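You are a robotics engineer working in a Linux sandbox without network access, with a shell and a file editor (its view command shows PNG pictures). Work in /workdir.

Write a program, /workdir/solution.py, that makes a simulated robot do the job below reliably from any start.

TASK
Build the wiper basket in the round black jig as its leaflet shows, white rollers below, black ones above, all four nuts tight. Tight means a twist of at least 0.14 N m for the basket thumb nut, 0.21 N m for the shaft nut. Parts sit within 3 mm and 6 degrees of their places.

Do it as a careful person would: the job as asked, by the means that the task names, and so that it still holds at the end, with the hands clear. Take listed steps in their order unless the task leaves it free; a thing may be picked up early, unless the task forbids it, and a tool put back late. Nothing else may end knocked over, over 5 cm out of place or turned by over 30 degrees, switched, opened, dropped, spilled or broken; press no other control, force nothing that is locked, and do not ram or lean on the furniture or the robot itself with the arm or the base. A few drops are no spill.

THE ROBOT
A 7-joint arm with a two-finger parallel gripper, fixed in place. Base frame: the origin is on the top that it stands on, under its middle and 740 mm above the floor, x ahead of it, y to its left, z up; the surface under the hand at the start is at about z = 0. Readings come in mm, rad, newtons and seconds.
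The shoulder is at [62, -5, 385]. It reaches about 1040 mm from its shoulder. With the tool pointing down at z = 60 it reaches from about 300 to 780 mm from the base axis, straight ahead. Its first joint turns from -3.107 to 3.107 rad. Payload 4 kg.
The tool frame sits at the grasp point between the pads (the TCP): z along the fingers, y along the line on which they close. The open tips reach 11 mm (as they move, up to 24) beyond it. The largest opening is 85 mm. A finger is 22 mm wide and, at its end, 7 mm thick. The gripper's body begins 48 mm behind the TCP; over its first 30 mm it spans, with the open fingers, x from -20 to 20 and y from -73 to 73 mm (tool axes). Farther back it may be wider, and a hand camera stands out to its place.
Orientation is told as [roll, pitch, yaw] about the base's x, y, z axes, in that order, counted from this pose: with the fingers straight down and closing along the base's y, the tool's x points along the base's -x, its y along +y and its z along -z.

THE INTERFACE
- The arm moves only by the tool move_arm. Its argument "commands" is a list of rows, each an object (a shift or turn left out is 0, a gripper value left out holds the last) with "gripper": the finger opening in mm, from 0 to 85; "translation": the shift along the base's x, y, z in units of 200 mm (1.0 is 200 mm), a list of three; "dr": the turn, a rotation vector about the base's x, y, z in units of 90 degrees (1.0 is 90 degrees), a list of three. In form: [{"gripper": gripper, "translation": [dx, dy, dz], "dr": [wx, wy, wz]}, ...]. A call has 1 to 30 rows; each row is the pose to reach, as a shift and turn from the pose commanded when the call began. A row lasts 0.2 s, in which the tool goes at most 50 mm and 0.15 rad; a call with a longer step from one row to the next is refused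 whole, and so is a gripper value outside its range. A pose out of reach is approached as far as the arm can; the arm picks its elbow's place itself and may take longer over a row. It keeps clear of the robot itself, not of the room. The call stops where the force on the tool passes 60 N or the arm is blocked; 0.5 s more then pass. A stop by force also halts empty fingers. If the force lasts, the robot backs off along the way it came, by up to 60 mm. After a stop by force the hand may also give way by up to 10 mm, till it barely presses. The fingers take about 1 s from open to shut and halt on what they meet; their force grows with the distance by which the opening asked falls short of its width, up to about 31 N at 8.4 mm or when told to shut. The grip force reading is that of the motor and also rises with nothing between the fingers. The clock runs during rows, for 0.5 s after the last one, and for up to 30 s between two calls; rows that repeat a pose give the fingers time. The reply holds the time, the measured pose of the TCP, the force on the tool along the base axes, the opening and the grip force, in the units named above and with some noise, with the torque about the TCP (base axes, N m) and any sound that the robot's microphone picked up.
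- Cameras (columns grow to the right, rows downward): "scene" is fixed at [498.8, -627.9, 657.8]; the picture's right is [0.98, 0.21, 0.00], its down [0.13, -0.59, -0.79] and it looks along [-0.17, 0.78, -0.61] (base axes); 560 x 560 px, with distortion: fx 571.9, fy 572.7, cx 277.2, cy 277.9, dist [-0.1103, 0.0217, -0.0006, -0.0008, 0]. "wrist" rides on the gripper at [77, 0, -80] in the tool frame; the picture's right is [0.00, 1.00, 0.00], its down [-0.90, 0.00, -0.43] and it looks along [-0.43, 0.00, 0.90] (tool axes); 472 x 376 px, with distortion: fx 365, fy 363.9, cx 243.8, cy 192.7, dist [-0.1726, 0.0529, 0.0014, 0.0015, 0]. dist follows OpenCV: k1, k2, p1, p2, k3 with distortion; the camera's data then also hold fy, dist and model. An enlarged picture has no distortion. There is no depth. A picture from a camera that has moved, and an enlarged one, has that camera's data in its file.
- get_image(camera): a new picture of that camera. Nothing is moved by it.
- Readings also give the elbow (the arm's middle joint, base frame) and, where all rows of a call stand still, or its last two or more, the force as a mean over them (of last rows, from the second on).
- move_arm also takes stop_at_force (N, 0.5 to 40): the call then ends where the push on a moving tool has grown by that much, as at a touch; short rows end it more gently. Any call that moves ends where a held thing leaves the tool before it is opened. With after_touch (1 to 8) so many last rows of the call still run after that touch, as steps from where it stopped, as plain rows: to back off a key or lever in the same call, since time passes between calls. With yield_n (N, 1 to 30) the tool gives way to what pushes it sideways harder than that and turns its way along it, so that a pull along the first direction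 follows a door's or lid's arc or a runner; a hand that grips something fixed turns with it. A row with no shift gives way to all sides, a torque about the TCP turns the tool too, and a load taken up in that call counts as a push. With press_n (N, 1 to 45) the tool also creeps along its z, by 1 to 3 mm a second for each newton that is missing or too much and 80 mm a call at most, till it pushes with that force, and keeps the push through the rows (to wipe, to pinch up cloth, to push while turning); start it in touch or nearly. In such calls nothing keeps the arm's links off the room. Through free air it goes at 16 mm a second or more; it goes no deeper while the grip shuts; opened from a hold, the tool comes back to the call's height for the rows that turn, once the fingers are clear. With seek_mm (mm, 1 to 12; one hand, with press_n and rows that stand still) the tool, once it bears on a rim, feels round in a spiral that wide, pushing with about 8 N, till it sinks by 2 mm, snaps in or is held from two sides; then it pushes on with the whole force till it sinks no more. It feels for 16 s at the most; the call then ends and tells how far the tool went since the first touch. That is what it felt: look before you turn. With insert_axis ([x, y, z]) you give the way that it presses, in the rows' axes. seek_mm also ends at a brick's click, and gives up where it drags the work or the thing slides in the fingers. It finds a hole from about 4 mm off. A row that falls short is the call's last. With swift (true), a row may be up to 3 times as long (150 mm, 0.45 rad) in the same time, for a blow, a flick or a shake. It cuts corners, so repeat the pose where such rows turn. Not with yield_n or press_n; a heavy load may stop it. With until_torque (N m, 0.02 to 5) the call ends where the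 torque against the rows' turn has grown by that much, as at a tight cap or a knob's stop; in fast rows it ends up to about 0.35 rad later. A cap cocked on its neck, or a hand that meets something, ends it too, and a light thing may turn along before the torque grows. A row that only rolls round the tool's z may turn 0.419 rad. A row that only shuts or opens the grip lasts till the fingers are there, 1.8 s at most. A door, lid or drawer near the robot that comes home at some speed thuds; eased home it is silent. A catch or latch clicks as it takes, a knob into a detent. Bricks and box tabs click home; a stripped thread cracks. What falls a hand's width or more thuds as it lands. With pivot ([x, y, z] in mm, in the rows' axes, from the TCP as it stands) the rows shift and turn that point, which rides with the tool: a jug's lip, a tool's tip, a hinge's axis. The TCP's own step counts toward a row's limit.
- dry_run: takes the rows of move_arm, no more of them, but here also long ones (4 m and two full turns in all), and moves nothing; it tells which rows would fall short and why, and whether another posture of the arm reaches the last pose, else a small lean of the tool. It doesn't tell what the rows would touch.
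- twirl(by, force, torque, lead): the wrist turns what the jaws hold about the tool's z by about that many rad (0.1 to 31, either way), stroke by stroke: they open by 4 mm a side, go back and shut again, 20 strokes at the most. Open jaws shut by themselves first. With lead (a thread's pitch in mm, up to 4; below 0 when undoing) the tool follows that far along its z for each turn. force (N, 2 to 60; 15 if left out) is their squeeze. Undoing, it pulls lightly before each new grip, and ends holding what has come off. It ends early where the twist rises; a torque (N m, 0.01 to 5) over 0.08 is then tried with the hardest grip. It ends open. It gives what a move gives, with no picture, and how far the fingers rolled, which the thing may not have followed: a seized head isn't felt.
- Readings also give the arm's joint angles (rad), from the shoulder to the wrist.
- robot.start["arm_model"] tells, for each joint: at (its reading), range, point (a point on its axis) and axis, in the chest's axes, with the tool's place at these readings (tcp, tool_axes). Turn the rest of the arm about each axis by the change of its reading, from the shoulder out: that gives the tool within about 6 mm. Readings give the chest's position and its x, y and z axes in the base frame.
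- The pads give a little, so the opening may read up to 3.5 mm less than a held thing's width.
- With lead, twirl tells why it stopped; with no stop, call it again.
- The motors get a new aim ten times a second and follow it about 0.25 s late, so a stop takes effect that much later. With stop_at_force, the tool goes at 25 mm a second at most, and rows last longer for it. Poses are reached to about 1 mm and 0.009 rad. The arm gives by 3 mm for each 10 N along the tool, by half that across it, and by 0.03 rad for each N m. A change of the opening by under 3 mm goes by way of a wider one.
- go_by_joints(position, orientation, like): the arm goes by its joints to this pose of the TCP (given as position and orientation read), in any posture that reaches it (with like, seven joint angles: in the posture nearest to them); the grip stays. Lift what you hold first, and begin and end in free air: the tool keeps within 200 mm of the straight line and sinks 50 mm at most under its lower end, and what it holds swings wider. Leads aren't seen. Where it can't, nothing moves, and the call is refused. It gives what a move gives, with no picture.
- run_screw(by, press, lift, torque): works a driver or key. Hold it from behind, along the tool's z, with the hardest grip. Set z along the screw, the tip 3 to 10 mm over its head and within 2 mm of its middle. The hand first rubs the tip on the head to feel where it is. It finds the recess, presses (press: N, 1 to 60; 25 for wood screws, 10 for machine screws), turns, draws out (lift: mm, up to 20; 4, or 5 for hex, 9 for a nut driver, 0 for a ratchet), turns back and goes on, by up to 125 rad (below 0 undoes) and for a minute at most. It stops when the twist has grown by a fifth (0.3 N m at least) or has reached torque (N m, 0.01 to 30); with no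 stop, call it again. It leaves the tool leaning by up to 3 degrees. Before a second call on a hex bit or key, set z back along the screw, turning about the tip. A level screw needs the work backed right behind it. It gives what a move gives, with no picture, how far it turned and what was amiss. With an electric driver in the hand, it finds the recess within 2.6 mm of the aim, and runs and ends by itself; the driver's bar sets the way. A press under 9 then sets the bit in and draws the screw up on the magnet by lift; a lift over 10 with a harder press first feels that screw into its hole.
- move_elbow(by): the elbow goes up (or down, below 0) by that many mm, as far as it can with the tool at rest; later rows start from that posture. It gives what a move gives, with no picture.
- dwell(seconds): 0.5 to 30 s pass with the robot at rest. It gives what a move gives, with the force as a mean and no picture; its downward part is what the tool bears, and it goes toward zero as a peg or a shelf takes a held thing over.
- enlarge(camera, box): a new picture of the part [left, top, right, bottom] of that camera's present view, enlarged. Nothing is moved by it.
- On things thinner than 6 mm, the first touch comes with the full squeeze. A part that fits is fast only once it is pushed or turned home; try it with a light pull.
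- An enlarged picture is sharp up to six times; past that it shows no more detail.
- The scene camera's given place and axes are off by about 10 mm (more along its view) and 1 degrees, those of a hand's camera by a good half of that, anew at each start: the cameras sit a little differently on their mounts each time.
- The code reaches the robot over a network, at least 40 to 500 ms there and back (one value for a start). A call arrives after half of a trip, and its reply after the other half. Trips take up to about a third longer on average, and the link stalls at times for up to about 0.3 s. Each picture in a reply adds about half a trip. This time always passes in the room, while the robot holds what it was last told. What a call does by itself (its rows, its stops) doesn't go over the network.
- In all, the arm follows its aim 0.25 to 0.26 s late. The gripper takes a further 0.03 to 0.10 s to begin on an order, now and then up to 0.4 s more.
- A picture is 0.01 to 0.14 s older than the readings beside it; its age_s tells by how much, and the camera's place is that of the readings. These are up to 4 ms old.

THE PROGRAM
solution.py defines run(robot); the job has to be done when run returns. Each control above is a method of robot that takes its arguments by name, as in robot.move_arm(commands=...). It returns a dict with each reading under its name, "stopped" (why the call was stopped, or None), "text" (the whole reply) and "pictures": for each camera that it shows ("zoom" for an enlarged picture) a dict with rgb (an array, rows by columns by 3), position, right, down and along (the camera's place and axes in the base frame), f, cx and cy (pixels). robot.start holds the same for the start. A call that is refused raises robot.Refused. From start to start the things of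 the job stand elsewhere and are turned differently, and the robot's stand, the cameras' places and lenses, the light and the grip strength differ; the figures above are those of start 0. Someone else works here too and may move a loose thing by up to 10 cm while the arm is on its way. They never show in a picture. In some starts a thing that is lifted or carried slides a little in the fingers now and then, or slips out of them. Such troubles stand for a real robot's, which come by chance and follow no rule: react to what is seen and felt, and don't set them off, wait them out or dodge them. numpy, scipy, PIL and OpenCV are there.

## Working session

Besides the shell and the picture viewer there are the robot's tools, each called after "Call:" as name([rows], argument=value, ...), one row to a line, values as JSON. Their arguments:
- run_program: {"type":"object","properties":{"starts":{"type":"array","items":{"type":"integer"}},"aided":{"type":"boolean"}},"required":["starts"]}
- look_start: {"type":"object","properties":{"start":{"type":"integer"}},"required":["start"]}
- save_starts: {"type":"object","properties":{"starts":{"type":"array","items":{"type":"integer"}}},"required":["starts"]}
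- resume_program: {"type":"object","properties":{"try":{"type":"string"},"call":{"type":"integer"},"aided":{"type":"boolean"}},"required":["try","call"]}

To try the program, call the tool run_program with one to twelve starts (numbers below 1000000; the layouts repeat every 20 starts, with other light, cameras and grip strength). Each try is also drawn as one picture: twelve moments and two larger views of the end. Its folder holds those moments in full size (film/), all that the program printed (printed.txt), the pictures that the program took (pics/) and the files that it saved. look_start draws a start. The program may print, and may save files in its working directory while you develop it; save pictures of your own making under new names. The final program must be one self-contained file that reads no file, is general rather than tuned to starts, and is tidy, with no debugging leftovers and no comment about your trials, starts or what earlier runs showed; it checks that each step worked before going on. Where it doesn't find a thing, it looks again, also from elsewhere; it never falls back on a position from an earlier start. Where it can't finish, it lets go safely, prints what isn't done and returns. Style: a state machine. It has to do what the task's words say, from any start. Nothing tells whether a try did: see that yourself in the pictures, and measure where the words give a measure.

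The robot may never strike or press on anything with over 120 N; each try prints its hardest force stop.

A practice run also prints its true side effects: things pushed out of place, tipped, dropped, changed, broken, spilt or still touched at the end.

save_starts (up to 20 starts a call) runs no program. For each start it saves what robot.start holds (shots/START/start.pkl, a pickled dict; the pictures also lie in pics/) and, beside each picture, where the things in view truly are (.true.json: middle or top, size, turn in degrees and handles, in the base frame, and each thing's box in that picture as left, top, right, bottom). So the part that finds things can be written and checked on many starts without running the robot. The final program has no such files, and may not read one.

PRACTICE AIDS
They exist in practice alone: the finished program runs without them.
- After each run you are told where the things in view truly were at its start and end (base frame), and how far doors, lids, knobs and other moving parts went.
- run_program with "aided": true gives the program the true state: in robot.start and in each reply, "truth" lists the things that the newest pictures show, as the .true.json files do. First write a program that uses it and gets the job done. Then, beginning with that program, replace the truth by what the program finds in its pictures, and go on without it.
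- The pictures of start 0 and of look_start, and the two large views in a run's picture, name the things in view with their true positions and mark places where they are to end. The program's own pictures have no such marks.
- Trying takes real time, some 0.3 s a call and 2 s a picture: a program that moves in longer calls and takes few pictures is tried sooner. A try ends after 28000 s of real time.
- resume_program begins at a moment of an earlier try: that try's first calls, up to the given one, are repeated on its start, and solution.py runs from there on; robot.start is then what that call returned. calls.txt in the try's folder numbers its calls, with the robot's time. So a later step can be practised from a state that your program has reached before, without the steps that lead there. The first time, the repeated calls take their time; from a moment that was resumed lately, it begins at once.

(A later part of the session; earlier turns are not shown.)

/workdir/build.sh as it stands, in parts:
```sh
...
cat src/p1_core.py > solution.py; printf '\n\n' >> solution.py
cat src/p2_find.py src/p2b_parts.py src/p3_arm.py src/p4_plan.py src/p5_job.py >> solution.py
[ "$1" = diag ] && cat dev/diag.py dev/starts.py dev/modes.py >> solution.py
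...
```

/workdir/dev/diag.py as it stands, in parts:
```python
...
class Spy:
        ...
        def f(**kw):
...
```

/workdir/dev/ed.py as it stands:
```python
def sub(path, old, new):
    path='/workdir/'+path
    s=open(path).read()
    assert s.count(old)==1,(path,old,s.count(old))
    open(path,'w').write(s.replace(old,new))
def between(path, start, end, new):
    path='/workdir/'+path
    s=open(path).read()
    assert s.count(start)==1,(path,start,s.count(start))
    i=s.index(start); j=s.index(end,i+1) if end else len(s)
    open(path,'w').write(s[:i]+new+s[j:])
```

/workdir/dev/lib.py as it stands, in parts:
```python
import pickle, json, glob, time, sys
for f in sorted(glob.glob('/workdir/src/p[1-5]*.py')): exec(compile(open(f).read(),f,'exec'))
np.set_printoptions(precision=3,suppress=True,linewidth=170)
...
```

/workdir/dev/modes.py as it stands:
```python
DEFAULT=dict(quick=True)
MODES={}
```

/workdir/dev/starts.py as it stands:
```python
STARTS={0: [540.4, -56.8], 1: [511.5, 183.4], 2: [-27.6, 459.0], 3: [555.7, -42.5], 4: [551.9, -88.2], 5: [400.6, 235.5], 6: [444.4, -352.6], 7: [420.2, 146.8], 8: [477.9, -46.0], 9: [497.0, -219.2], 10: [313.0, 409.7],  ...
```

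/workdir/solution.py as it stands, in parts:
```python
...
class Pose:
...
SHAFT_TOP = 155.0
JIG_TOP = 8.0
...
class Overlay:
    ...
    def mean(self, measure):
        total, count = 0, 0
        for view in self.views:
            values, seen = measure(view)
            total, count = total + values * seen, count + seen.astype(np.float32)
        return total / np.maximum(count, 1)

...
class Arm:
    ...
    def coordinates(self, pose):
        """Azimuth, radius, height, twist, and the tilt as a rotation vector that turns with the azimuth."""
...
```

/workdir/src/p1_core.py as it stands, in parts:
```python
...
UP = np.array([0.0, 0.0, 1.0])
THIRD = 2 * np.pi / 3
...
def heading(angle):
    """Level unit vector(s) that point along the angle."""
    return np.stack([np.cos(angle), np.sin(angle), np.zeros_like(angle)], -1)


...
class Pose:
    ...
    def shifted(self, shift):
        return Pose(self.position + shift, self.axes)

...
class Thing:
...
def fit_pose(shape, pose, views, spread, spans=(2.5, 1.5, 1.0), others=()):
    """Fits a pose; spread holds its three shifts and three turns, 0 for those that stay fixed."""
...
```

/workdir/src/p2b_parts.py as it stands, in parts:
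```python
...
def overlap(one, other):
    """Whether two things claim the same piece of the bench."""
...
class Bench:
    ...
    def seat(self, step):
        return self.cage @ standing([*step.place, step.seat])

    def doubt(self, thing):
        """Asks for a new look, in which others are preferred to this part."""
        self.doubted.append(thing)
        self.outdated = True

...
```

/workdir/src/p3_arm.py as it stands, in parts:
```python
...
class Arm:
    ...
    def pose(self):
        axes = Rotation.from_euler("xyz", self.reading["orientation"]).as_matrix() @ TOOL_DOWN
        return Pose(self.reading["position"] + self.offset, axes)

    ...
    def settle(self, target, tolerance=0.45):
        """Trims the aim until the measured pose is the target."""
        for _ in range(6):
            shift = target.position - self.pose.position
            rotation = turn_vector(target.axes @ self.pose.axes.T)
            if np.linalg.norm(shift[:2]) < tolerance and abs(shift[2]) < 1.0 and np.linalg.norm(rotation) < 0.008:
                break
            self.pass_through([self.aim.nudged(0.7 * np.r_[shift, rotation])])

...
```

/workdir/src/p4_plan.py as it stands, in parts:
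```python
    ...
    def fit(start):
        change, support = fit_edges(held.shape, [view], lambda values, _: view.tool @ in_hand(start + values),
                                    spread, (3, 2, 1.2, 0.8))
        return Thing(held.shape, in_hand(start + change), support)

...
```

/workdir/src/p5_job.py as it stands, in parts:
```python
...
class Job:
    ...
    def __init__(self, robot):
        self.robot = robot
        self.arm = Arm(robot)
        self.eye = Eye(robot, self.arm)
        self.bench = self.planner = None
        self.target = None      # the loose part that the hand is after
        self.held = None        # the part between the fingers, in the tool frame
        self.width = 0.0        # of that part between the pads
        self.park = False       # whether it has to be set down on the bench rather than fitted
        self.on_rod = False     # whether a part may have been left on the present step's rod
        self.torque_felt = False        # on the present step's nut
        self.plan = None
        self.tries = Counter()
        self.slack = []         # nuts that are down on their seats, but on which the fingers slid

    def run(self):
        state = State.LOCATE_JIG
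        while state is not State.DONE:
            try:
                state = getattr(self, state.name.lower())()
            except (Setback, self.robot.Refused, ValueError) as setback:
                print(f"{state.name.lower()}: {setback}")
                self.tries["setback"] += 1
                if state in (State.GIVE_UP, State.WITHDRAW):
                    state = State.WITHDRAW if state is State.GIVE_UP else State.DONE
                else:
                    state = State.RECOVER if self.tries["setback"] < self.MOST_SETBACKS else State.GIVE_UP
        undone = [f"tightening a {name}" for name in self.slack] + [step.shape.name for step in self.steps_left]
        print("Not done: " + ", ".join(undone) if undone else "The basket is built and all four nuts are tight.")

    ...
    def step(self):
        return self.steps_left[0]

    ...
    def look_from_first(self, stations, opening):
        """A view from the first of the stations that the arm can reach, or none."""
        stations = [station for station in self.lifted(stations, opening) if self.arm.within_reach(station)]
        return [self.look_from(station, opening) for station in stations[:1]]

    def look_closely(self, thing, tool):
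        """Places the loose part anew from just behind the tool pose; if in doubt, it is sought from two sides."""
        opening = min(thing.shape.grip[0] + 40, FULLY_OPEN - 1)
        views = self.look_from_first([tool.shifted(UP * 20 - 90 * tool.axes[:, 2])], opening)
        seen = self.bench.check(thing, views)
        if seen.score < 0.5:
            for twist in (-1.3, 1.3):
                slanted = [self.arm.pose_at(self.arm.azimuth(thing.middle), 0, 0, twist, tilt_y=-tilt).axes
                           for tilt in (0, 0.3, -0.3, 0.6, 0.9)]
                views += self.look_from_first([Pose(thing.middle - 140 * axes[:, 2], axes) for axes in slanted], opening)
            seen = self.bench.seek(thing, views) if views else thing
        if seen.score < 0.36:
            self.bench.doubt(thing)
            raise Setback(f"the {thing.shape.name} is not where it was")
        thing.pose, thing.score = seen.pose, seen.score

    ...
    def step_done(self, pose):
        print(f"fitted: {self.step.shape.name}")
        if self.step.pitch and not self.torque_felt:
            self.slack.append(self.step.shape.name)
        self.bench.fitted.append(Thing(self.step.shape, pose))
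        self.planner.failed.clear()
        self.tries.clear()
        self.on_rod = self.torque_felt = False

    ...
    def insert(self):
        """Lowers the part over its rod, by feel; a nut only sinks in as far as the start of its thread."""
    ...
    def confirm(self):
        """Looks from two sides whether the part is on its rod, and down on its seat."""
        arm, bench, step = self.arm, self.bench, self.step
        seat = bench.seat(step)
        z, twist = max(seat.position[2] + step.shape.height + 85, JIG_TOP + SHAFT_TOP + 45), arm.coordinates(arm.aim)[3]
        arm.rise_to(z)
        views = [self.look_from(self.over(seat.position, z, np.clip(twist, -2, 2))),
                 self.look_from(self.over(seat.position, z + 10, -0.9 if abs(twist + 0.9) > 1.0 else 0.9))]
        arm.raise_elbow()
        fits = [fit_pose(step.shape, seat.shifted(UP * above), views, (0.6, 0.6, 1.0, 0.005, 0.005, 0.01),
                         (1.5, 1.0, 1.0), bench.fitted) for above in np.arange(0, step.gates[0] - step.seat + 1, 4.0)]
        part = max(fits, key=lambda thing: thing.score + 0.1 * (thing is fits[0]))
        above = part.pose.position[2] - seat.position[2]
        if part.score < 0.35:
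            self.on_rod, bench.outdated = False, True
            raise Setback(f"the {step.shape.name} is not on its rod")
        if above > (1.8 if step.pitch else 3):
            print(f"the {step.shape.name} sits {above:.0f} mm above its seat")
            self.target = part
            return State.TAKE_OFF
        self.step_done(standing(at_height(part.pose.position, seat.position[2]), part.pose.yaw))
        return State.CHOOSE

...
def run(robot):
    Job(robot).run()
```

```bash
cd /workdir; python3 - <<'EOF'
import sys; sys.path.insert(0,'dev')
from ed import *
sub('src/p5_job.py','''        fits = [fit_pose(step.shape, seat.shifted(UP * above), views, (0.6, 0.6, 1.0, 0.005, 0.005, 0.01),
                         (1.5, 1.0, 1.0), bench.fitted) for above in np.arange(0, step.gates[0] - step.seat + 1, 4.0)]
        part = max(fits, key=lambda thing: thing.score + 0.1 * (thing is fits[0]))
''','''        shifts = [1.2 * heading(k * THIRD / 2) for k in range(6)]
        shifts += [UP * above for above in np.arange(0, step.gates[0] - step.seat + 1, 4.0)]
        fits = [fit_pose(step.shape, seat.shifted(shift), views, (0.6, 0.6, 1.0, 0.005, 0.005, 0.01), (1.5, 1.0, 1.0),
                         bench.fitted) for shift in shifts]
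        part = max(fits, key=lambda thing: thing.score + 0.1 * (thing.pose.position[2] < seat.position[2] + 1.8))
''')
sub('src/p5_job.py','''        self.bench.fitted.append(Thing(self.step.shape, pose))
''','''        self.bench.fit(Thing(self.step.shape, pose))
''')
sub('src/p2b_parts.py','''    def doubt(self, thing):
''','''    def fit(self, thing):
        self.fitted.append(thing)
        self.loose = [other for other in self.loose if other.shape is not thing.shape or not overlap(other, thing)]

    def doubt(self, thing):
''')
sub('src/p3_arm.py','''        """Trims the aim until the measured pose is the target."""
        for _ in range(6):
''','''        """Trims the aim until the measured pose is the target, unless the hand bears on something."""
        for _ in range(6):
            if self.reading["contact_force"][2] > 3:
                break
''')
EOF
grep -h "slipped" runs/0[12]*/printed.txt | sort | uniq -c | sort -rn; for r in runs/01[4-9]_* runs/02[018]_*; do n=$(grep -c slipped $r/printed.txt); m=$(grep -c "\] judge_grip" $r/printed.txt); echo -n "$(basename $r):$n/$m "; done
```

```text
      3 judge_grip: the thumb nut has slipped out of the fingers
      1 set_down: the shaft nut has slipped out of the fingers
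      1 recover: the white roller has slipped out of the fingers
      1 recover: the black roller has slipped out of the fingers
      1 judge_grip: the white roller has slipped out of the fingers
      1 inspect: the thumb nut has slipped out of the fingers
      1 inspect: the spider has slipped out of the fingers
      1 inspect: the rod cage has slipped out of the fingers
      1 inspect: the black roller has slipped out of the fingers
014_start0:0/3 015_start0:0/0 016_start0:2/32 016_start1:1/6 017_start2:0/19 017_start4:1/32 018_start13:0/10 018_start14:0/18 018_start18:0/21 018_start3:0/20 019_start13:0/0 020_start12:0/22 020_start13:0/16 020_start17:0/18 020_start6:1/21 021_start5:0/16 021_start9:0/22 028_start201:0/18 028_start207:0/18 028_start208:0/16 028_start210:0/18 028_start211:0/17 028_start215:0/16 028_start216:0/19 028_start219:2/23 
```

```bash
cd /workdir; cat > build.sh <<'EOF'
#!/bin/sh
cd /workdir
python3 - <<'PY'
import glob
open('solution.py','w').write('\n\n\n'.join(open(f).read().strip('\n') for f in sorted(glob.glob('src/p[1-5]*.py'), key=lambda f: f.replace('p2b','p2z').replace('p2_','p2a')))+'\n')
PY
[ "$1" = diag ] && cat dev/diag.py dev/starts.py dev/modes.py >> solution.py
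python3 -m py_compile solution.py && wc -l solution.py
EOF
./build.sh; grep -n "^# -----" solution.py; awk 'length>120{print FILENAME": "FNR": "length}' solution.py; python3 -m pyflakes solution.py 2>&1 | head; python3 -m pycodestyle --max-line-length=120 solution.py 2>&1 | head; python3 - <<'EOF'
import ast,re
src=open('/workdir/solution.py').read(); t=ast.parse(src)
names=set()
for n in ast.walk(t):
    if isinstance(n,(ast.FunctionDef,ast.ClassDef)): names.add(n.name)
    if isinstance(n,ast.Assign):
        for x in n.targets:
            for y in ast.walk(x):
                if isinstance(y,ast.Name): names.add(y.id)
                if isinstance(y,ast.Attribute): names.add(y.attr)
    if isinstance(n,(ast.Import,ast.ImportFrom)):
        for a in n.names: names.add(a.asname or a.name)
    if isinstance(n,ast.arg): names.add(n.arg)
print([n for n in sorted(names) if len(re.findall(r'\b'+n+r'\b',src))<2])
EOF
sed -n 296,330p src/p1_core.py; cat src/p2_find.py
```

```text
1746 solution.py
23:# ---------------------------------------------------------------- geometry
99:# ---------------------------------------------------------------- the kit
297:# ---------------------------------------------------------------- the hand
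355:# ---------------------------------------------------------------- pictures
454:# ---------------------------------------------------------------- fitting shapes to edges
545:# ---------------------------------------------------------------- finding things
863:# ---------------------------------------------------------------- moving the arm
1068:# ---------------------------------------------------------------- parts in the hand
1133:# ---------------------------------------------------------------- planning
1295:# ---------------------------------------------------------------- the job
solution.py: 1424: 121
python3.13: No module named pyflakes
python3.13: No module named pycodestyle
['__matmul__', 'align', 'approach', 'choose', 'confirm', 'give_up', 'insert', 'judge_grip', 'locate_jig', 'recover', 'take_off', 'tighten', 'withdraw']

# ---------------------------------------------------------------- the hand

TOOL_DOWN = np.diag([-1.0, 1.0, -1.0])
FULLY_OPEN = 85.0
PALM = 48.0


def finger_reach(opening):
    """How far beyond the TCP the fingertips lie."""
    return 24.0 - 13.0 * (max(opening - 10.0, 0.0) / 75.0) ** 2


def hand_boxes(opening):
    """The hand as boxes (low corner, high corner) in the tool frame; the first four are the fingers."""
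    half, tip = opening / 2, finger_reach(opening)
    paired = [((-11, half, tip - 38), (11, half + 7.5, tip)),
              ((-11, half + 5, tip - 48), (11, half + 15, tip - 10)),
              ((-19, half + 3, tip - 62), (19, half + 27, tip - 38)),
              ((-19, 12, -PALM), (19, min(73, half + 42), tip - 56))]
    boxes = []
    for low, high in paired:
        boxes += [(low, high), ((low[0], -high[1], low[2]), (high[0], -low[1], high[2]))]
    boxes += [((-20, -73, -78), (20, 73, -PALM)),
              ((-40, -62, -100), (40, 62, -78)),
              ((-46, -46, -330), (46, 46, -100)),
              ((40, -18, -118), (102, 18, -72)),
              ((-68, -18, -140), (-40, 18, -90)),
              ((40, -48, -185), (88, 48, -135))]
    return np.array(boxes, float)


def box_points(low, high, spacing):
    """A lattice of points that fills the box."""
    lines = [np.linspace(a, b, int((b - a) / spacing) + 2) for a, b in zip(low, high)]
# ---------------------------------------------------------------- finding things

class Grid:
    """A level raster: cell [i, j] lies at corner + (i, j) * step."""

    def __init__(self, middle, half_size, step):
        self.step = step
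        self.count = 2 * int(half_size / step) + 1
        self.corner = np.asarray(middle[:2], float) - step * (self.count // 2)

    def points(self, z):
        i, j = np.indices((self.count, self.count))
        return np.dstack([self.corner[0] + i * self.step, self.corner[1] + j * self.step, np.full(i.shape, z)])

    def point(self, cell, z=0.0):
        return at_height(self.corner + self.step * np.asarray(cell), z)

    def cells(self, points):
        cells = np.rint((np.asarray(points)[..., :2] - self.corner) / self.step).astype(int)
        cells = np.clip(cells, 0, self.count - 1)
        return cells[..., 0], cells[..., 1]

    def disc_mean(self, values, outer, inner=0.0):
        """The mean of the values over a disc or ring round each cell."""
        reach = int(outer / self.step)
        radius = np.hypot(*np.indices((2 * reach + 1,) * 2) - reach) * self.step
        kernel = ((radius >= inner) & (radius <= outer)).astype(np.float32)
        return cv2.filter2D(values.astype(np.float32), -1, kernel / kernel.sum(), borderType=cv2.BORDER_CONSTANT)


def blueness(image):
    return np.log((image[..., 2] + 8) / (image[..., 0] + 8))


def spot_jig(view, near, reach):
    """The middle of the dark disc that lies on the blue bench, or None."""
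    grid = Grid(near, reach + JIG_RADIUS + 20, 2.0 if reach < 100 else 4.0)
    pixels = view.project(grid.points(JIG_TOP))
    image, seen = sample(view.image, pixels), view.shows(pixels)
    light = image.mean(2)
    bench = seen & (blueness(image) > np.percentile(blueness(image)[seen], 90) - 0.25)
    surround = grid.disc_mean(light * bench, 130) / np.maximum(grid.disc_mean(bench, 130), 1e-3)
    dark = seen & ~bench & (light < 0.7 * surround)
    hidden = 0.5 * ~seen
    score = (grid.disc_mean(dark + hidden, JIG_RADIUS - 2, 40)
             + grid.disc_mean(bench + hidden, JIG_RADIUS + 16, JIG_RADIUS + 2))
    cell = np.unravel_index(np.argmax(score), score.shape)
    return grid.point(cell) if score[cell] > 1.25 else None


def fit_jig(view, middle):
    """The jig's pose in one view; the height is left loose to take up an error of the camera's place."""
    def brightness(pose):
        spots = [(*screw, 9.3) for screw in JIG_SCREWS] + [(*pin, 16) for pin in JIG_PINS]
        return np.log(sample(blurred, view.project(pose.apply(spots))) + 10).sum()

    blurred = cv2.GaussianBlur(view.image.mean(2), (0, 0), 2 * view.scale(middle))
    rim = Shape("rim", "black", JIG.cylinders)
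    middle = fit_pose(rim, standing(middle), [view], (5, 5, 10, 0, 0, 0), (8, 5, 3)).pose.position
    pose = max((standing(middle, yaw) for yaw in np.arange(0, THIRD, 0.02)), key=brightness)
    return fit_pose(JIG, pose, [view], (3, 3, 5, 0, 0, 0.05), (3, 2, 1.2, 1.0))


def calibrate(views, sightings):
    """The camera's true place relative to its given one, and the jig; sightings holds (view, jig as seen)."""
    def mount_of(values):
        return Pose(np.zeros(3)).nudged(values)

    def jig_as_seen(values, view):
        jig = standing(at_height(values[6:8], 0), values[8])
        return view.camera @ (view.camera @ mount_of(values)).inverse() @ jig

    def misses(values):
        apart = [view.camera.local(jig_as_seen(values, view).position) - view.camera.local(seen.pose.position)
                 for view, seen in sightings]
        return np.r_[(np.array(apart) * [3, 3, 0.5]).ravel(), (values - start) / spread]

    spread = np.array([6, 6, 8, 0.01, 0.01, 0.01, 15, 15, 0.02])
    yaw = np.angle(sum(seen.score * np.exp(3j * seen.pose.yaw) for _, seen in sightings)) / 3
    start = np.r_[np.zeros(6), np.mean([seen.pose.position[:2] for _, seen in sightings], axis=0), yaw]
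    rough = least_squares(misses, start, x_scale=spread, loss="soft_l1").x
    change, support = fit_edges(JIG, views, lambda values, view: jig_as_seen(rough + values, view),
                                spread, (3, 2, 1.5, 1.0, 1.0))
    values = rough + change
    return mount_of(values), Thing(JIG, standing(at_height(values[6:8], 0), values[8]), support)
```

```bash
cd /workdir; python3 - <<'EOF'
import sys; sys.path.insert(0,'dev')
from ed import *
sub('src/p5_job.py','''                views += self.look_from_first([Pose(thing.middle - 140 * axes[:, 2], axes) for axes in slanted], opening)
''','''                stations = [Pose(thing.middle - 140 * axes[:, 2], axes) for axes in slanted]
                views += self.look_from_first(stations, opening)
''')
sub('src/p2_find.py','''    light = image.mean(2)
    bench = seen''','''    if not seen.any():
        return None
    light = image.mean(2)
    bench = seen''')
sub('src/p5_job.py','''        z, twist = max(seat.position[2] + step.shape.height + 85, JIG_TOP + SHAFT_TOP + 45), arm.coordinates(arm.aim)[3]
''','''        z = max(seat.position[2] + step.shape.height + 85, JIG_TOP + SHAFT_TOP + 45)
        twist = arm.coordinates(arm.aim)[3]
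''')
between('src/p5_job.py','        self.target = None      # the loose part','    def run(self):','''        self.target = None          # the loose part that the hand is after
        self.held = None            # the part between the fingers, in the tool frame
        self.width = 0.0            # of that part between the pads
        self.park = False           # whether it has to be set down on the bench rather than fitted
        self.plan = None            # where it is to be gripped or let go
        self.on_rod = False         # whether a part may have been left on the present step's rod
        self.torque_felt = False    # whether the present step's nut has stood the torque
        self.slack = []             # nuts that are down on their seats, but on which the fingers slid
        self.tries = Counter()

''')
EOF
./build.sh; awk 'length>120{print FILENAME": "FNR": "length}' solution.py; grep -n "open(\|pickle\|truth\|import " solution.py; grep -n "#" solution.py | grep -v "# -----" | cut -c1-170; cp -r src src_bak_029
```

```text
1750 solution.py
5:import heapq
6:from collections import Counter
7:from dataclasses import dataclass, field
8:from enum import Enum, auto
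9:from functools import cache
10:from itertools import product
12:import cv2
13:import numpy as np
14:from scipy import ndimage
15:from scipy.optimize import least_squares
16:from scipy.spatial.transform import Rotation
117:    cylinders: list                              # x, y, bottom, top, radius
118:    rings: list = field(default_factory=list)    # x, y, z, radius, +1 on a top face or -1 on a bottom face
119:    grip: tuple = (0, 0)                         # width between the pads, height of the fingertips
120:    leans: tuple = (0.0,)                        # angles from upright at which it can be set down
121:    tipped: tuple = ()                           # further ones at which it may land
122:    star: bool = False                           # has the three-armed plate, one arm along x
280:    place: tuple            # x and y in the cage's frame
281:    seat: float             # where the part's foot belongs
282:    gates: tuple            # the tops of the pins or rods that it has to slip over
283:    pitch: float = 0.0      # of a nut's thread
284:    tight: float = 0.0      # N m at which a nut counts as tight
460:    points: np.ndarray      # in the shape's frame
461:    normals: np.ndarray     # in the picture
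462:    found: np.ndarray       # in the picture
744:    LOOSE_HEIGHT = 58.0         # a small part may stand anywhere
752:        self.doubted = []       # parts that were thought to be there, but could not be had
753:        self.outdated = False   # whether something may have moved since stock was taken
874:    STRETCH = (245.0, 722.0)        # usable distances of the wrist's centre from the shoulder
875:    MOST_BEND = 1.9                 # of the wrist
876:    MOST_TWIST = 2.3                # from the attitude that has the camera on the side away from the base
881:        self.offset = np.zeros(3)       # of the tool from its reading, as the hand camera's place tells it
1092:    if shape in TUBES and pose.lean < LYING:       # of its two like ends, the one nearer the palm is called the top
1137:RELEASE_ROOM = 10.0         # by which the fingers open to let a part go
1145:    width: float            # of the part between the pads
1146:    room: float             # by which the open fingers are wider than that
1147:    part: Pose = None       # the part's pose, where it is let go
1148:    then: Pose = None       # the tool pose from which it would be taken up again
1161:    AMPLE = 20.0            # more clearance than this is worth nothing
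1162:    MOST_TILT = 1.0         # of the tool from straight down
1167:        self.failed = []    # tool poses with which the present step went wrong
1321:    MOST_SETBACKS = 16          # these three hold for one step of the leaflet
1324:    TORQUE_MARGINS = (1.43, 1.43, 1.43, 1.43, 1.3, 1.2, 1.15)       # less is asked in the end, for a weak grip
1331:        self.target = None          # the loose part that the hand is after
1332:        self.held = None            # the part between the fingers, in the tool frame
1333:        self.width = 0.0            # of that part between the pads
1334:        self.park = False           # whether it has to be set down on the bench rather than fitted
1335:        self.plan = None            # where it is to be gripped or let go
1336:        self.on_rod = False         # whether a part may have been left on the present step's rod
1337:        self.torque_felt = False    # whether the present step's nut has stood the torque
1338:        self.slack = []             # nuts that are down on their seats, but on which the fingers slid
```

Call:
run_program(starts=[5000,5102,5204,5306,5408,5510,5612,5714,5816,5918], aided=false)

```text
start 5000: the program ran to its end; ended at 1508 s after 486 calls; force stops 0; side effects: none; picture: runs/029_start5000/film.png
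truly, at the start (base frame, mm): rod cage middle [170.0, 320.0, 77.0], turned 156.0 degrees; steel spider middle [181.0, 107.0, 9.0], turned 130.0 degrees; steel spider middle [284.0, 219.0, 9.0], turned -77.0 degrees; white wiper roller middle [581.0, -160.0, 25.0], turned 26.0 degrees; white wiper roller middle [448.0, -87.0, 25.0], turned 50.0 degrees; white wiper roller middle [352.0, -225.0, 25.0], turned 58.0 degrees; black wiper roller middle [412.0, -19.0, 25.0], turned 111.0 degrees; black wiper roller middle [643.0, 23.0, 25.0], turned -17.0 degrees; black wiper roller middle [398.0, 132.0, 25.0], turned -124.0 degrees; spacer tube middle [435.0, 75.0, 19.0], turned 40.0 degrees; spreader dish middle [451.0, 172.0, 7.0], turned 120.0 degrees; basket thumb nut middle [333.0, 132.0, 8.0], turned -61.0 degrees; basket thumb nut middle [407.0, -139.0, 8.0], turned -140.0 degrees; basket thumb nut middle [324.0, -124.0, 8.0], turned 166.0 degrees; shaft nut middle [281.0, -77.0, 13.0], turned -34.0 degrees; wiper basket leaflet middle [587.0, 274.0, 133.0], turned -43.0 degrees
truly, at the end (base frame, mm): rod cage middle [321.0, 52.0, 85.0], turned 76.0 degrees; steel spider middle [321.0, 52.0, 73.0], turned 76.0 degrees; steel spider middle [336.0, 38.0, 129.0], turned -164.0 degrees; white wiper roller middle [346.0, 3.0, 38.0], turned 20.0 degrees; white wiper roller middle [366.0, 84.0, 38.0], turned 80.0 degrees; white wiper roller middle [286.0, 60.0, 38.0], turned 111.0 degrees; black wiper roller middle [366.0, 84.0, 94.0], turned -177.0 degrees; black wiper roller middle [346.0, 4.0, 94.0], turned -88.0 degrees; black wiper roller middle [286.0, 61.0, 94.0], turned -162.0 degrees; spacer tube middle [332.0, 49.0, 101.0], turned 32.0 degrees; spreader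 dish middle [332.0, 49.0, 144.0], turned -99.0 degrees; basket thumb nut middle [366.0, 84.0, 134.0], turned -106.0 degrees; basket thumb nut middle [346.0, 3.0, 134.0], turned 170.0 degrees; basket thumb nut middle [286.0, 61.0, 137.0], turned -32.0 degrees; shaft nut middle [333.0, 49.0, 164.0], turned 29.0 degrees; roller peg stand middle [562.0, -25.0, 11.0], turned -45.0 degrees
fitted: rod cage
fitted: white roller
fitted: white roller
fitted: white roller
fitted: spider
fitted: spacer tube
fitted: black roller
fitted: black roller
fitted: black roller
fitted: spider
fitted: thumb nut
the thumb nut is in doubt after 4.2 mm of thread
the thumb nut sits 4 mm above its seat
judge_grip: the thumb nut has slipped out of the fingers
the thumb nut has fallen
fitted: thumb nut
fitted: thumb nut
fitted: spreader dish
fitted: shaft nut
Not done: tightening a thumb nut

start 5102: the program ran to its end; ended at 11 s after 16 calls; force stops 0; side effects: none; picture: runs/029_start5102/film.png
truly, at the start (base frame, mm): rod cage middle [346.0, 770.0, 77.0], turned -167.0 degrees; steel spider middle [208.0, 623.0, 9.0], turned 137.0 degrees; steel spider middle [402.0, 591.0, 9.0], turned 31.0 degrees; white wiper roller middle [307.0, 396.0, 12.0], turned -165.0 degrees; white wiper roller middle [249.0, 355.0, 25.0], turned -42.0 degrees; white wiper roller middle [221.0, 199.0, 25.0], turned -119.0 degrees; black wiper roller middle [290.0, 292.0, 25.0], turned 56.0 degrees; black wiper roller middle [271.0, 399.0, 12.0], turned -17.0 degrees; black wiper roller middle [120.0, 351.0, 25.0], turned -37.0 degrees; spacer tube middle [171.0, 214.0, 19.0], turned -2.0 degrees; spreader dish middle [417.0, 464.0, 7.0], turned -82.0 degrees; basket thumb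 nut middle [467.0, 353.0, 8.0], turned 19.0 degrees; basket thumb nut middle [395.0, 175.0, 8.0], turned -172.0 degrees; basket thumb nut middle [163.0, 469.0, 8.0], turned 24.0 degrees; shaft nut middle [412.0, 393.0, 13.0], turned -22.0 degrees
truly, at the end (base frame, mm): rod cage middle [346.0, 770.0, 77.0], turned -167.0 degrees; steel spider middle [208.0, 623.0, 9.0], turned 137.0 degrees; steel spider middle [402.0, 591.0, 9.0], turned 31.0 degrees; white wiper roller middle [307.0, 396.0, 12.0], turned -165.0 degrees; white wiper roller middle [249.0, 355.0, 25.0], turned -42.0 degrees; white wiper roller middle [221.0, 199.0, 25.0], turned -119.0 degrees; black wiper roller middle [290.0, 292.0, 25.0], turned 56.0 degrees; black wiper roller middle [271.0, 399.0, 12.0], turned -17.0 degrees; black wiper roller middle [120.0, 351.0, 25.0], turned -37.0 degrees; spacer tube middle [171.0, 214.0, 19.0], turned -2.0 degrees; spreader dish middle [417.0, 464.0, 7.0], turned -82.0 degrees; basket thumb nut middle [467.0, 353.0, 8.0], turned 19.0 degrees; basket thumb nut middle [395.0, 175.0, 8.0], turned -172.0 degrees; basket thumb nut middle [163.0, 469.0, 8.0], turned 24.0 degrees; shaft nut middle [412.0, 393.0, 13.0], turned -22.0 degrees
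robot's body); the commanded pose is now the measured one)
locate_jig: the arm did not get there (stopped in row 1: the arm was blocked (arm near the robot's body); the commanded pose is now the measured one)
locate_jig: the arm did not get there (stopped in row 1: the arm was blocked (arm near the robot's body); the commanded pose is now the measured one)
locate_jig: the arm did not get there (stopped in row 1: the arm was blocked (arm near the robot's body); the commanded pose is now the measured one)
locate_jig: the arm did not get there (stopped in row 1: the arm was blocked (arm near the robot's body); the commanded pose is now the measured one)
locate_jig: the arm did not get there (stopped in row 1: the arm was blocked (arm near the robot's body); the commanded pose is now the measured one)
locate_jig: the arm did not get there (stopped in row 1: the arm was blocked (arm near the robot's body); the commanded pose is now the measured one)
locate_jig: the arm did not get there (stopped in row 1: the arm was blocked (arm near the robot's body); the commanded pose is now the measured one)
locate_jig: the arm did not get there (stopped in row 1: the arm was blocked (arm near the robot's body); the commanded pose is now the measured one)
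locate_jig: the arm did not get there (stopped in row 1: the arm was blocked (arm near the robot's body); the commanded pose is now the measured one)
locate_jig: the arm did not get there (stopped in row 1: the arm was blocked (arm near the robot's body); the commanded pose is now the measured one)
locate_jig: the arm did not get there (stopped in row 1: the arm was blocked (arm near the robot's body); the commanded pose is now the measured one)
locate_jig: the arm did not get there (stopped in row 1: the arm was blocked (arm near the robot's body); the commanded pose is now the measured one)
locate_jig: the arm did not get there (stopped in row 1: the arm was blocked (arm near the robot's body); the commanded pose is now the measured one)
locate_jig: the arm did not get there (stopped in row 1: the arm was blocked (arm near the robot's body); the commanded pose is now the measured one)
locate_jig: the arm did not get there (stopped in row 1: the arm was blocked (arm near the robot's body); the commanded pose is now the measured one)
Not done: rod cage, white roller, white roller, white roller, spider, spacer tube, black roller, black roller, black roller, spider, thumb nut, thumb nut, thumb nut, spreader dish, shaft nut

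start 5204: the program ran to its end; ended at 1877 s after 540 calls; force stops 0; side effects: none; picture: runs/029_start5204/film.png
truly, at the start (base frame, mm): rod cage middle [916.0, 332.0, 77.0], turned 11.0 degrees; steel spider middle [693.0, 383.0, 9.0], turned 114.0 degrees; steel spider middle [773.0, 226.0, 9.0], turned 122.0 degrees; white wiper roller middle [663.0, 66.0, 25.0], turned 87.0 degrees; white wiper roller middle [363.0, -31.0, 25.0], turned -30.0 degrees; white wiper roller middle [623.0, 229.0, 33.0], turned -5.0 degrees; black wiper roller middle [527.0, 324.0, 25.0], turned -112.0 degrees; black wiper roller middle [352.0, 226.0, 25.0], turned -98.0 degrees; black wiper roller middle [467.0, 263.0, 25.0], turned -98.0 degrees; spacer tube middle [508.0, 99.0, 19.0], turned -41.0 degrees; spreader dish middle [721.0, 123.0, 7.0], turned 116.0 degrees; basket thumb nut middle [503.0, -107.0, 8.0], turned 105.0 degrees; basket thumb nut middle [437.0, 50.0, 8.0], turned 156.0 degrees; basket thumb nut middle [534.0, 197.0, 8.0], turned -44.0 degrees; shaft nut middle [603.0, 337.0, 13.0], turned -139.0 degrees; roller peg stand middle [541.0, 4.0, 11.0], turned -135.0 degrees
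truly, at the end (base frame, mm): rod cage middle [618.0, 245.0, 85.0], turned -15.0 degrees; steel spider middle [604.0, 231.0, 129.0], turned 105.0 degrees; steel spider middle [604.0, 231.0, 73.0], turned 105.0 degrees; white wiper roller middle [627.0, 280.0, 38.0], turned 107.0 degrees; white wiper roller middle [568.0, 221.0, 38.0], turned -13.0 degrees; white wiper roller middle [649.0, 199.0, 38.0], turned -36.0 degrees; black wiper roller middle [649.0, 200.0, 94.0], turned -158.0 degrees; black wiper roller middle [569.0, 221.0, 94.0], turned -105.0 degrees; black wiper roller middle [628.0, 280.0, 94.0], turned -87.0 degrees; spreader dish middle [614.0, 234.0, 144.0], turned 36.0 degrees; basket thumb nut middle [569.0, 222.0, 134.0], turned 16.0 degrees; basket thumb nut middle [628.0, 280.0, 134.0], turned -54.0 degrees; basket thumb nut middle [649.0, 200.0, 134.0], turned -104.0 degrees; shaft nut middle [615.0, 234.0, 164.0], turned -165.0 degrees; roller peg stand middle [541.0, 4.0, 11.0], turned -135.0 degrees; wiper basket leaflet middle [823.0, -27.0, 133.0], turned -135.0 degrees
fitted: rod cage
fitted: white roller
insert: the white roller has slipped out of the fingers
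the white roller has fallen
fitted: white roller
judge_grip: the white roller has slipped out of the fingers
the white roller has fallen
fitted: white roller
fitted: spider
fitted: spacer tube
fitted: black roller
fitted: black roller
fitted: black roller
judge_grip: the spider has slipped out of the fingers
the spider has fallen
fitted: spider
fitted: thumb nut
fitted: thumb nut
fitted: thumb nut
fitted: spreader dish
fitted: shaft nut
The basket is built and all four nuts are tight.

start 5306: the program ran to its end; ended at 1455 s after 444 calls; force stops 0; side effects: none; picture: runs/029_start5306/film.png
truly, at the start (base frame, mm): rod cage middle [693.0, -391.0, 77.0], turned -57.0 degrees; steel spider middle [643.0, -198.0, 9.0], turned 49.0 degrees; steel spider middle [494.0, -336.0, 9.0], turned 68.0 degrees; white wiper roller middle [151.0, -527.0, 25.0], turned -3.0 degrees; white wiper roller middle [347.0, -195.0, 25.0], turned 0.0 degrees; white wiper roller middle [413.0, -165.0, 12.0], turned -9.0 degrees; black wiper roller middle [262.0, -245.0, 25.0], turned -52.0 degrees; black wiper roller middle [334.0, -449.0, 25.0], turned -118.0 degrees; black wiper roller middle [183.0, -466.0, 25.0], turned 47.0 degrees; spacer tube middle [131.0, -232.0, 19.0], turned -52.0 degrees; spreader dish middle [325.0, -349.0, 7.0], turned 126.0 degrees; basket thumb nut middle [269.0, -193.0, 8.0], turned -39.0 degrees; basket thumb nut middle [434.0, -80.0, 8.0], turned -72.0 degrees; basket thumb nut middle [49.0, -227.0, 8.0], turned 38.0 degrees; shaft nut middle [248.0, -464.0, 13.0], turned 151.0 degrees; roller peg stand middle [185.0, -380.0, 11.0], turned 180.0 degrees
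truly, at the end (base frame, mm): rod cage middle [410.0, -264.0, 85.0], turned -59.0 degrees; steel spider middle [389.0, -265.0, 129.0], turned 61.0 degrees; steel spider middle [389.0, -264.0, 73.0], turned 61.0 degrees; white wiper roller middle [401.0, -318.0, 38.0], turned 124.0 degrees; white wiper roller middle [441.0, -245.0, 38.0], turned -96.0 degrees; white wiper roller middle [358.0, -247.0, 38.0], turned 58.0 degrees; black wiper roller middle [440.0, -245.0, 94.0], turned 1.0 degrees; black wiper roller middle [357.0, -247.0, 94.0], turned 138.0 degrees; black wiper roller middle [401.0, -318.0, 94.0], turned 76.0 degrees; spreader dish middle [400.0, -270.0, 144.0], turned -154.0 degrees; basket thumb nut middle [441.0, -245.0, 134.0], turned 59.0 degrees; basket thumb nut middle [358.0, -247.0, 134.0], turned -86.0 degrees; basket thumb nut middle [400.0, -318.0, 134.0], turned 80.0 degrees; shaft nut middle [400.0, -270.0, 164.0], turned -9.0 degrees; wiper basket leaflet middle [400.0, -599.0, 133.0], turned 180.0 degrees; roller peg stand middle [185.0, -380.0, 11.0], turned 180.0 degrees
fitted: rod cage
fitted: white roller
fitted: white roller
fitted: white roller
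fitted: spider
fitted: spacer tube
fitted: black roller
fitted: black roller
fitted: black roller
fitted: spider
fitted: thumb nut
fitted: thumb nut
fitted: thumb nut
fitted: spreader dish
fitted: shaft nut
The basket is built and all four nuts are tight.

start 5408: the program ran to its end; ended at 1565 s after 463 calls; force stops 0; side effects: none; picture: runs/029_start5408/film.png
truly, at the start (base frame, mm): rod cage middle [813.0, 212.0, 77.0], turned -64.0 degrees; steel spider middle [660.0, 314.0, 9.0], turned -54.0 degrees; steel spider middle [697.0, 119.0, 9.0], turned -141.0 degrees; white wiper roller middle [342.0, 158.0, 25.0], turned 3.0 degrees; white wiper roller middle [633.0, -7.0, 25.0], turned 73.0 degrees; white wiper roller middle [339.0, -109.0, 25.0], turned 151.0 degrees; black wiper roller middle [527.0, -127.0, 25.0], turned 150.0 degrees; black wiper roller middle [520.0, 192.0, 33.0], turned -160.0 degrees; black wiper roller middle [597.0, -57.0, 25.0], turned -30.0 degrees; spacer tube middle [421.0, 201.0, 19.0], turned 5.0 degrees; spreader dish middle [583.0, 44.0, 7.0], turned 60.0 degrees; basket thumb nut middle [435.0, 85.0, 8.0], turned -47.0 degrees; basket thumb nut middle [396.0, 32.0, 8.0], turned -91.0 degrees; basket thumb nut middle [287.0, 130.0, 8.0], turned -34.0 degrees; shaft nut middle [330.0, 26.0, 13.0], turned 36.0 degrees
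truly, at the end (base frame, mm): rod cage middle [547.0, 174.0, 85.0], turned -14.0 degrees; steel spider middle [547.0, 175.0, 129.0], turned -14.0 degrees; steel spider middle [553.0, 155.0, 73.0], turned -134.0 degrees; white wiper roller middle [556.0, 210.0, 38.0], turned 9.0 degrees; white wiper roller middle [580.0, 130.0, 38.0], turned 64.0 degrees; white wiper roller middle [498.0, 150.0, 38.0], turned -167.0 degrees; black wiper roller middle [498.0, 150.0, 94.0], turned -145.0 degrees; black wiper roller middle [579.0, 129.0, 94.0], turned 150.0 degrees; black wiper roller middle [556.0, 210.0, 94.0], turned -87.0 degrees; spacer tube middle [544.0, 163.0, 101.0], turned 16.0 degrees; spreader dish middle [544.0, 163.0, 144.0], turned 131.0 degrees; basket thumb nut middle [579.0, 130.0, 134.0], turned -113.0 degrees; basket thumb nut middle [556.0, 210.0, 134.0], turned -21.0 degrees; basket thumb nut middle [498.0, 150.0, 134.0], turned -48.0 degrees; shaft nut middle [544.0, 163.0, 164.0], turned 25.0 degrees; roller peg stand middle [470.0, -67.0, 11.0], turned -135.0 degrees
fitted: rod cage
fitted: white roller
fitted: white roller
fitted: white roller
fitted: spider
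fitted: spacer tube
fitted: black roller
fitted: black roller
fitted: black roller
fitted: spider
grasp: the fingers shut to 0 mm, not on the thumb nut
fitted: thumb nut
fitted: thumb nut
fitted: thumb nut
fitted: spreader dish
fitted: shaft nut
The basket is built and all four nuts are tight.

start 5510: the program ran to its end; ended at 1497 s after 427 calls; force stops 0; side effects: none; picture: runs/029_start5510/film.png
truly, at the start (base frame, mm): rod cage middle [826.0, 296.0, 77.0], turned 88.0 degrees; steel spider middle [484.0, 326.0, 9.0], turned 116.0 degrees; steel spider middle [735.0, 171.0, 9.0], turned -149.0 degrees; white wiper roller middle [573.0, 25.0, 25.0], turned 11.0 degrees; white wiper roller middle [554.0, 206.0, 33.0], turned 29.0 degrees; white wiper roller middle [355.0, -75.0, 25.0], turned 56.0 degrees; black wiper roller middle [320.0, -15.0, 25.0], turned -18.0 degrees; black wiper roller middle [453.0, 108.0, 25.0], turned 73.0 degrees; black wiper roller middle [574.0, 135.0, 33.0], turned 28.0 degrees; spacer tube middle [621.0, 194.0, 19.0], turned 108.0 degrees; spreader dish middle [637.0, 288.0, 7.0], turned -167.0 degrees; basket thumb nut middle [521.0, 78.0, 8.0], turned -95.0 degrees; basket thumb nut middle [424.0, 0.0, 8.0], turned 106.0 degrees; basket thumb nut middle [625.0, 53.0, 8.0], turned -148.0 degrees; shaft nut middle [531.0, -135.0, 13.0], turned -52.0 degrees; roller peg stand middle [470.0, -67.0, 11.0], turned -135.0 degrees
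truly, at the end (base frame, mm): rod cage middle [533.0, 159.0, 85.0], turned 106.0 degrees; steel spider middle [533.0, 159.0, 73.0], turned 106.0 degrees; steel spider middle [553.0, 154.0, 129.0], turned -134.0 degrees; white wiper roller middle [556.0, 209.0, 38.0], turned 40.0 degrees; white wiper roller middle [579.0, 129.0, 38.0], turned 9.0 degrees; white wiper roller middle [498.0, 149.0, 38.0], turned 139.0 degrees; black wiper roller middle [499.0, 150.0, 94.0], turned 1.0 degrees; black wiper roller middle [580.0, 129.0, 94.0], turned -17.0 degrees; black wiper roller middle [556.0, 210.0, 94.0], turned 65.0 degrees; spreader dish middle [545.0, 163.0, 144.0], turned -179.0 degrees; basket thumb nut middle [579.0, 129.0, 134.0], turned -156.0 degrees; basket thumb nut middle [498.0, 150.0, 134.0], turned 11.0 degrees; basket thumb nut middle [556.0, 209.0, 134.0], turned 20.0 degrees; shaft nut middle [544.0, 163.0, 164.0], turned -6.0 degrees; wiper basket leaflet middle [777.0, -69.0, 133.0], turned -135.0 degrees; roller peg stand middle [470.0, -67.0, 11.0], turned -135.0 degrees
fitted: rod cage
fitted: white roller
fitted: white roller
fitted: white roller
fitted: spider
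fitted: spacer tube
fitted: black roller
fitted: black roller
fitted: black roller
fitted: spider
fitted: thumb nut
fitted: thumb nut
fitted: thumb nut
fitted: spreader dish
fitted: shaft nut
The basket is built and all four nuts are tight.

start 5612: the program ran to its end; ended at 1421 s after 465 calls; force stops 0; side effects: none; picture: runs/029_start5612/film.png
truly, at the start (base frame, mm): rod cage middle [718.0, 364.0, 77.0], turned -105.0 degrees; steel spider middle [535.0, 326.0, 9.0], turned -134.0 degrees; steel spider middle [689.0, 156.0, 9.0], turned -121.0 degrees; white wiper roller middle [446.0, 283.0, 12.0], turned 31.0 degrees; white wiper roller middle [503.0, -84.0, 25.0], turned -124.0 degrees; white wiper roller middle [472.0, -2.0, 33.0], turned -96.0 degrees; black wiper roller middle [324.0, 78.0, 25.0], turned 121.0 degrees; black wiper roller middle [496.0, 196.0, 33.0], turned 176.0 degrees; black wiper roller middle [591.0, 120.0, 25.0], turned -111.0 degrees; spacer tube middle [367.0, -189.0, 19.0], turned -120.0 degrees; spreader dish middle [511.0, 89.0, 7.0], turned 118.0 degrees; basket thumb nut middle [617.0, 228.0, 8.0], turned -171.0 degrees; basket thumb nut middle [274.0, 158.0, 8.0], turned 60.0 degrees; basket thumb nut middle [622.0, 51.0, 8.0], turned 107.0 degrees; shaft nut middle [280.0, -13.0, 13.0], turned 61.0 degrees
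truly, at the end (base frame, mm): rod cage middle [517.0, 190.0, 85.0], turned -134.0 degrees; steel spider middle [517.0, 189.0, 73.0], turned -134.0 degrees; steel spider middle [517.0, 190.0, 129.0], turned -134.0 degrees; white wiper roller middle [544.0, 164.0, 38.0], turned -111.0 degrees; white wiper roller middle [462.0, 184.0, 38.0], turned -168.0 degrees; white wiper roller middle [521.0, 245.0, 38.0], turned -68.0 degrees; black wiper roller middle [462.0, 185.0, 94.0], turned 136.0 degrees; black wiper roller middle [520.0, 245.0, 94.0], turned -164.0 degrees; black wiper roller middle [543.0, 164.0, 94.0], turned -115.0 degrees; spreader dish middle [509.0, 198.0, 144.0], turned -128.0 degrees; basket thumb nut middle [543.0, 165.0, 134.0], turned 113.0 degrees; basket thumb nut middle [463.0, 185.0, 134.0], turned 39.0 degrees; basket thumb nut middle [520.0, 245.0, 134.0], turned 68.0 degrees; shaft nut middle [509.0, 198.0, 164.0], turned 48.0 degrees; roller peg stand middle [435.0, -32.0, 11.0], turned -135.0 degrees; wiper basket leaflet middle [712.0, -62.0, 133.0], turned -134.0 degrees
fitted: rod cage
fitted: white roller
fitted: white roller
fitted: white roller
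fitted: spider
fitted: spacer tube
fitted: black roller
fitted: black roller
fitted: black roller
fitted: spider
fitted: thumb nut
fitted: thumb nut
fitted: thumb nut
fitted: spreader dish
fitted: shaft nut
The basket is built and all four nuts are tight.

start 5714: the program ran to its end; ended at 1622 s after 489 calls; force stops 0; side effects: none; picture: runs/029_start5714/film.png
truly, at the start (base frame, mm): rod cage middle [788.0, 198.0, 77.0], turned -132.0 degrees; steel spider middle [646.0, 155.0, 9.0], turned -37.0 degrees; steel spider middle [383.0, 184.0, 9.0], turned 121.0 degrees; white wiper roller middle [470.0, 94.0, 33.0], turned 155.0 degrees; white wiper roller middle [500.0, -43.0, 25.0], turned -104.0 degrees; white wiper roller middle [587.0, 94.0, 25.0], turned 157.0 degrees; black wiper roller middle [641.0, 41.0, 25.0], turned 81.0 degrees; black wiper roller middle [226.0, -36.0, 25.0], turned -6.0 degrees; black wiper roller middle [254.0, 24.0, 25.0], turned -81.0 degrees; spacer tube middle [458.0, -13.0, 19.0], turned 62.0 degrees; spreader dish middle [348.0, -30.0, 7.0], turned 67.0 degrees; basket thumb nut middle [536.0, -11.0, 8.0], turned 14.0 degrees; basket thumb nut middle [544.0, 172.0, 8.0], turned -47.0 degrees; basket thumb nut middle [166.0, -103.0, 8.0], turned -161.0 degrees; shaft nut middle [296.0, 126.0, 13.0], turned 67.0 degrees
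truly, at the end (base frame, mm): rod cage middle [482.0, 84.0, 85.0], turned -134.0 degrees; steel spider middle [476.0, 104.0, 129.0], turned -14.0 degrees; steel spider middle [462.0, 89.0, 73.0], turned 106.0 degrees; white wiper roller middle [427.0, 79.0, 38.0], turned 85.0 degrees; white wiper roller middle [485.0, 139.0, 38.0], turned -71.0 degrees; white wiper roller middle [508.0, 59.0, 38.0], turned 162.0 degrees; black wiper roller middle [508.0, 59.0, 94.0], turned 61.0 degrees; black wiper roller middle [427.0, 79.0, 94.0], turned -112.0 degrees; black wiper roller middle [485.0, 139.0, 94.0], turned -40.0 degrees; spacer tube middle [473.0, 92.0, 101.0], turned 57.0 degrees; spreader dish middle [474.0, 92.0, 144.0], turned 89.0 degrees; basket thumb nut middle [508.0, 59.0, 134.0], turned 7.0 degrees; basket thumb nut middle [485.0, 139.0, 134.0], turned 5.0 degrees; basket thumb nut middle [428.0, 79.0, 134.0], turned -115.0 degrees; shaft nut middle [474.0, 92.0, 164.0], turned 32.0 degrees; roller peg stand middle [400.0, -138.0, 11.0], turned -135.0 degrees
fitted: rod cage
fitted: white roller
fitted: white roller
fitted: white roller
fitted: spider
fitted: spacer tube
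fitted: black roller
fitted: black roller
fitted: black roller
grasp: the fingers shut to 0 mm, not on the spider
fitted: spider
fitted: thumb nut
fitted: thumb nut
fitted: thumb nut
fitted: spreader dish
fitted: shaft nut
The basket is built and all four nuts are tight.

start 5816: the program ran to its end; ended at 1688 s after 505 calls; force stops 0; side effects: none; picture: runs/029_start5816/film.png
truly, at the start (base frame, mm): rod cage middle [829.0, 337.0, 77.0], turned -149.0 degrees; steel spider middle [566.0, 364.0, 9.0], turned 158.0 degrees; steel spider middle [652.0, 178.0, 9.0], turned -110.0 degrees; white wiper roller middle [491.0, 106.0, 12.0], turned -15.0 degrees; white wiper roller middle [351.0, -129.0, 25.0], turned -59.0 degrees; white wiper roller middle [460.0, 184.0, 33.0], turned -104.0 degrees; black wiper roller middle [256.0, 155.0, 25.0], turned -148.0 degrees; black wiper roller middle [263.0, 47.0, 25.0], turned 116.0 degrees; black wiper roller middle [478.0, 41.0, 33.0], turned 88.0 degrees; spacer tube middle [532.0, 65.0, 19.0], turned 37.0 degrees; spreader dish middle [763.0, 230.0, 7.0], turned 51.0 degrees; basket thumb nut middle [420.0, -143.0, 8.0], turned -13.0 degrees; basket thumb nut middle [513.0, 287.0, 8.0], turned -57.0 degrees; basket thumb nut middle [424.0, 120.0, 8.0], turned -148.0 degrees; shaft nut middle [342.0, 60.0, 13.0], turned 130.0 degrees; lint-free wipe carton middle [527.0, -315.0, 40.0], turned -141.0 degrees
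truly, at the end (base frame, mm): rod cage middle [518.0, 190.0, 85.0], turned -134.0 degrees; steel spider middle [517.0, 190.0, 129.0], turned -134.0 degrees; steel spider middle [517.0, 190.0, 73.0], turned -134.0 degrees; white wiper roller middle [521.0, 245.0, 38.0], turned 102.0 degrees; white wiper roller middle [462.0, 185.0, 38.0], turned -13.0 degrees; white wiper roller middle [544.0, 165.0, 38.0], turned -139.0 degrees; black wiper roller middle [520.0, 245.0, 94.0], turned -156.0 degrees; black wiper roller middle [463.0, 185.0, 94.0], turned 120.0 degrees; black wiper roller middle [543.0, 165.0, 94.0], turned 90.0 degrees; spacer tube middle [509.0, 198.0, 101.0], turned -66.0 degrees; spreader dish middle [509.0, 198.0, 144.0], turned 48.0 degrees; basket thumb nut middle [463.0, 185.0, 134.0], turned -93.0 degrees; basket thumb nut middle [521.0, 244.0, 134.0], turned -101.0 degrees; basket thumb nut middle [544.0, 165.0, 134.0], turned 79.0 degrees; shaft nut middle [509.0, 198.0, 164.0], turned 150.0 degrees; roller peg stand middle [431.0, 11.0, 11.0], turned -142.0 degrees
fitted: rod cage
fitted: white roller
fitted: white roller
fitted: white roller
fitted: spider
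grasp: the fingers shut to 0 mm, not on the spacer tube
fitted: spacer tube
judge_grip: the black roller has slipped out of the fingers
the black roller has fallen
fitted: black roller
fitted: black roller
fitted: black roller
fitted: spider
fitted: thumb nut
fitted: thumb nut
fitted: thumb nut
fitted: spreader dish
fitted: shaft nut
The basket is built and all four nuts are tight.

start 5918: the program ran to its end; ended at 1622 s after 540 calls; force stops 0; side effects: none; picture: runs/029_start5918/film.png
truly, at the start (base frame, mm): rod cage middle [728.0, 365.0, 77.0], turned -98.0 degrees; steel spider middle [485.0, 405.0, 9.0], turned 130.0 degrees; steel spider middle [612.0, 264.0, 9.0], turned 93.0 degrees; white wiper roller middle [337.0, -127.0, 25.0], turned -115.0 degrees; white wiper roller middle [347.0, 330.0, 25.0], turned 164.0 degrees; white wiper roller middle [496.0, 92.0, 12.0], turned 146.0 degrees; black wiper roller middle [472.0, 167.0, 33.0], turned -122.0 degrees; black wiper roller middle [418.0, -4.0, 33.0], turned -98.0 degrees; black wiper roller middle [321.0, 148.0, 25.0], turned 169.0 degrees; spacer tube middle [409.0, -81.0, 19.0], turned -137.0 degrees; spreader dish middle [551.0, 87.0, 7.0], turned -143.0 degrees; basket thumb nut middle [375.0, 245.0, 8.0], turned 39.0 degrees; basket thumb nut middle [668.0, 151.0, 8.0], turned -38.0 degrees; basket thumb nut middle [282.0, 76.0, 8.0], turned -48.0 degrees; shaft nut middle [233.0, 61.0, 13.0], turned -43.0 degrees; wiper basket leaflet middle [709.0, -4.0, 133.0], turned -136.0 degrees
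truly, at the end (base frame, mm): rod cage middle [482.0, 225.0, 85.0], turned -134.0 degrees; steel spider middle [463.0, 230.0, 129.0], turned 106.0 degrees; steel spider middle [462.0, 231.0, 73.0], turned 107.0 degrees; white wiper roller middle [428.0, 220.0, 38.0], turned -66.0 degrees; white wiper roller middle [485.0, 280.0, 38.0], turned 145.0 degrees; white wiper roller middle [509.0, 201.0, 38.0], turned -108.0 degrees; black wiper roller middle [508.0, 200.0, 94.0], turned -159.0 degrees; black wiper roller middle [428.0, 220.0, 94.0], turned -40.0 degrees; black wiper roller middle [485.0, 281.0, 94.0], turned -175.0 degrees; spacer tube middle [474.0, 234.0, 101.0], turned -165.0 degrees; spreader dish middle [474.0, 233.0, 144.0], turned -122.0 degrees; basket thumb nut middle [508.0, 200.0, 134.0], turned -29.0 degrees; basket thumb nut middle [485.0, 280.0, 134.0], turned -90.0 degrees; basket thumb nut middle [428.0, 220.0, 134.0], turned -70.0 degrees; shaft nut middle [474.0, 234.0, 164.0], turned -50.0 degrees; roller peg stand middle [402.0, 46.0, 11.0], turned -125.0 degrees
fitted: rod cage
fitted: white roller
fitted: white roller
fitted: white roller
fitted: spider
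fitted: spacer tube
fitted: black roller
fitted: black roller
fitted: black roller
fitted: spider
fitted: thumb nut
fitted: thumb nut
fitted: thumb nut
fitted: spreader dish
fitted: shaft nut
The basket is built and all four nuts are tight.
```

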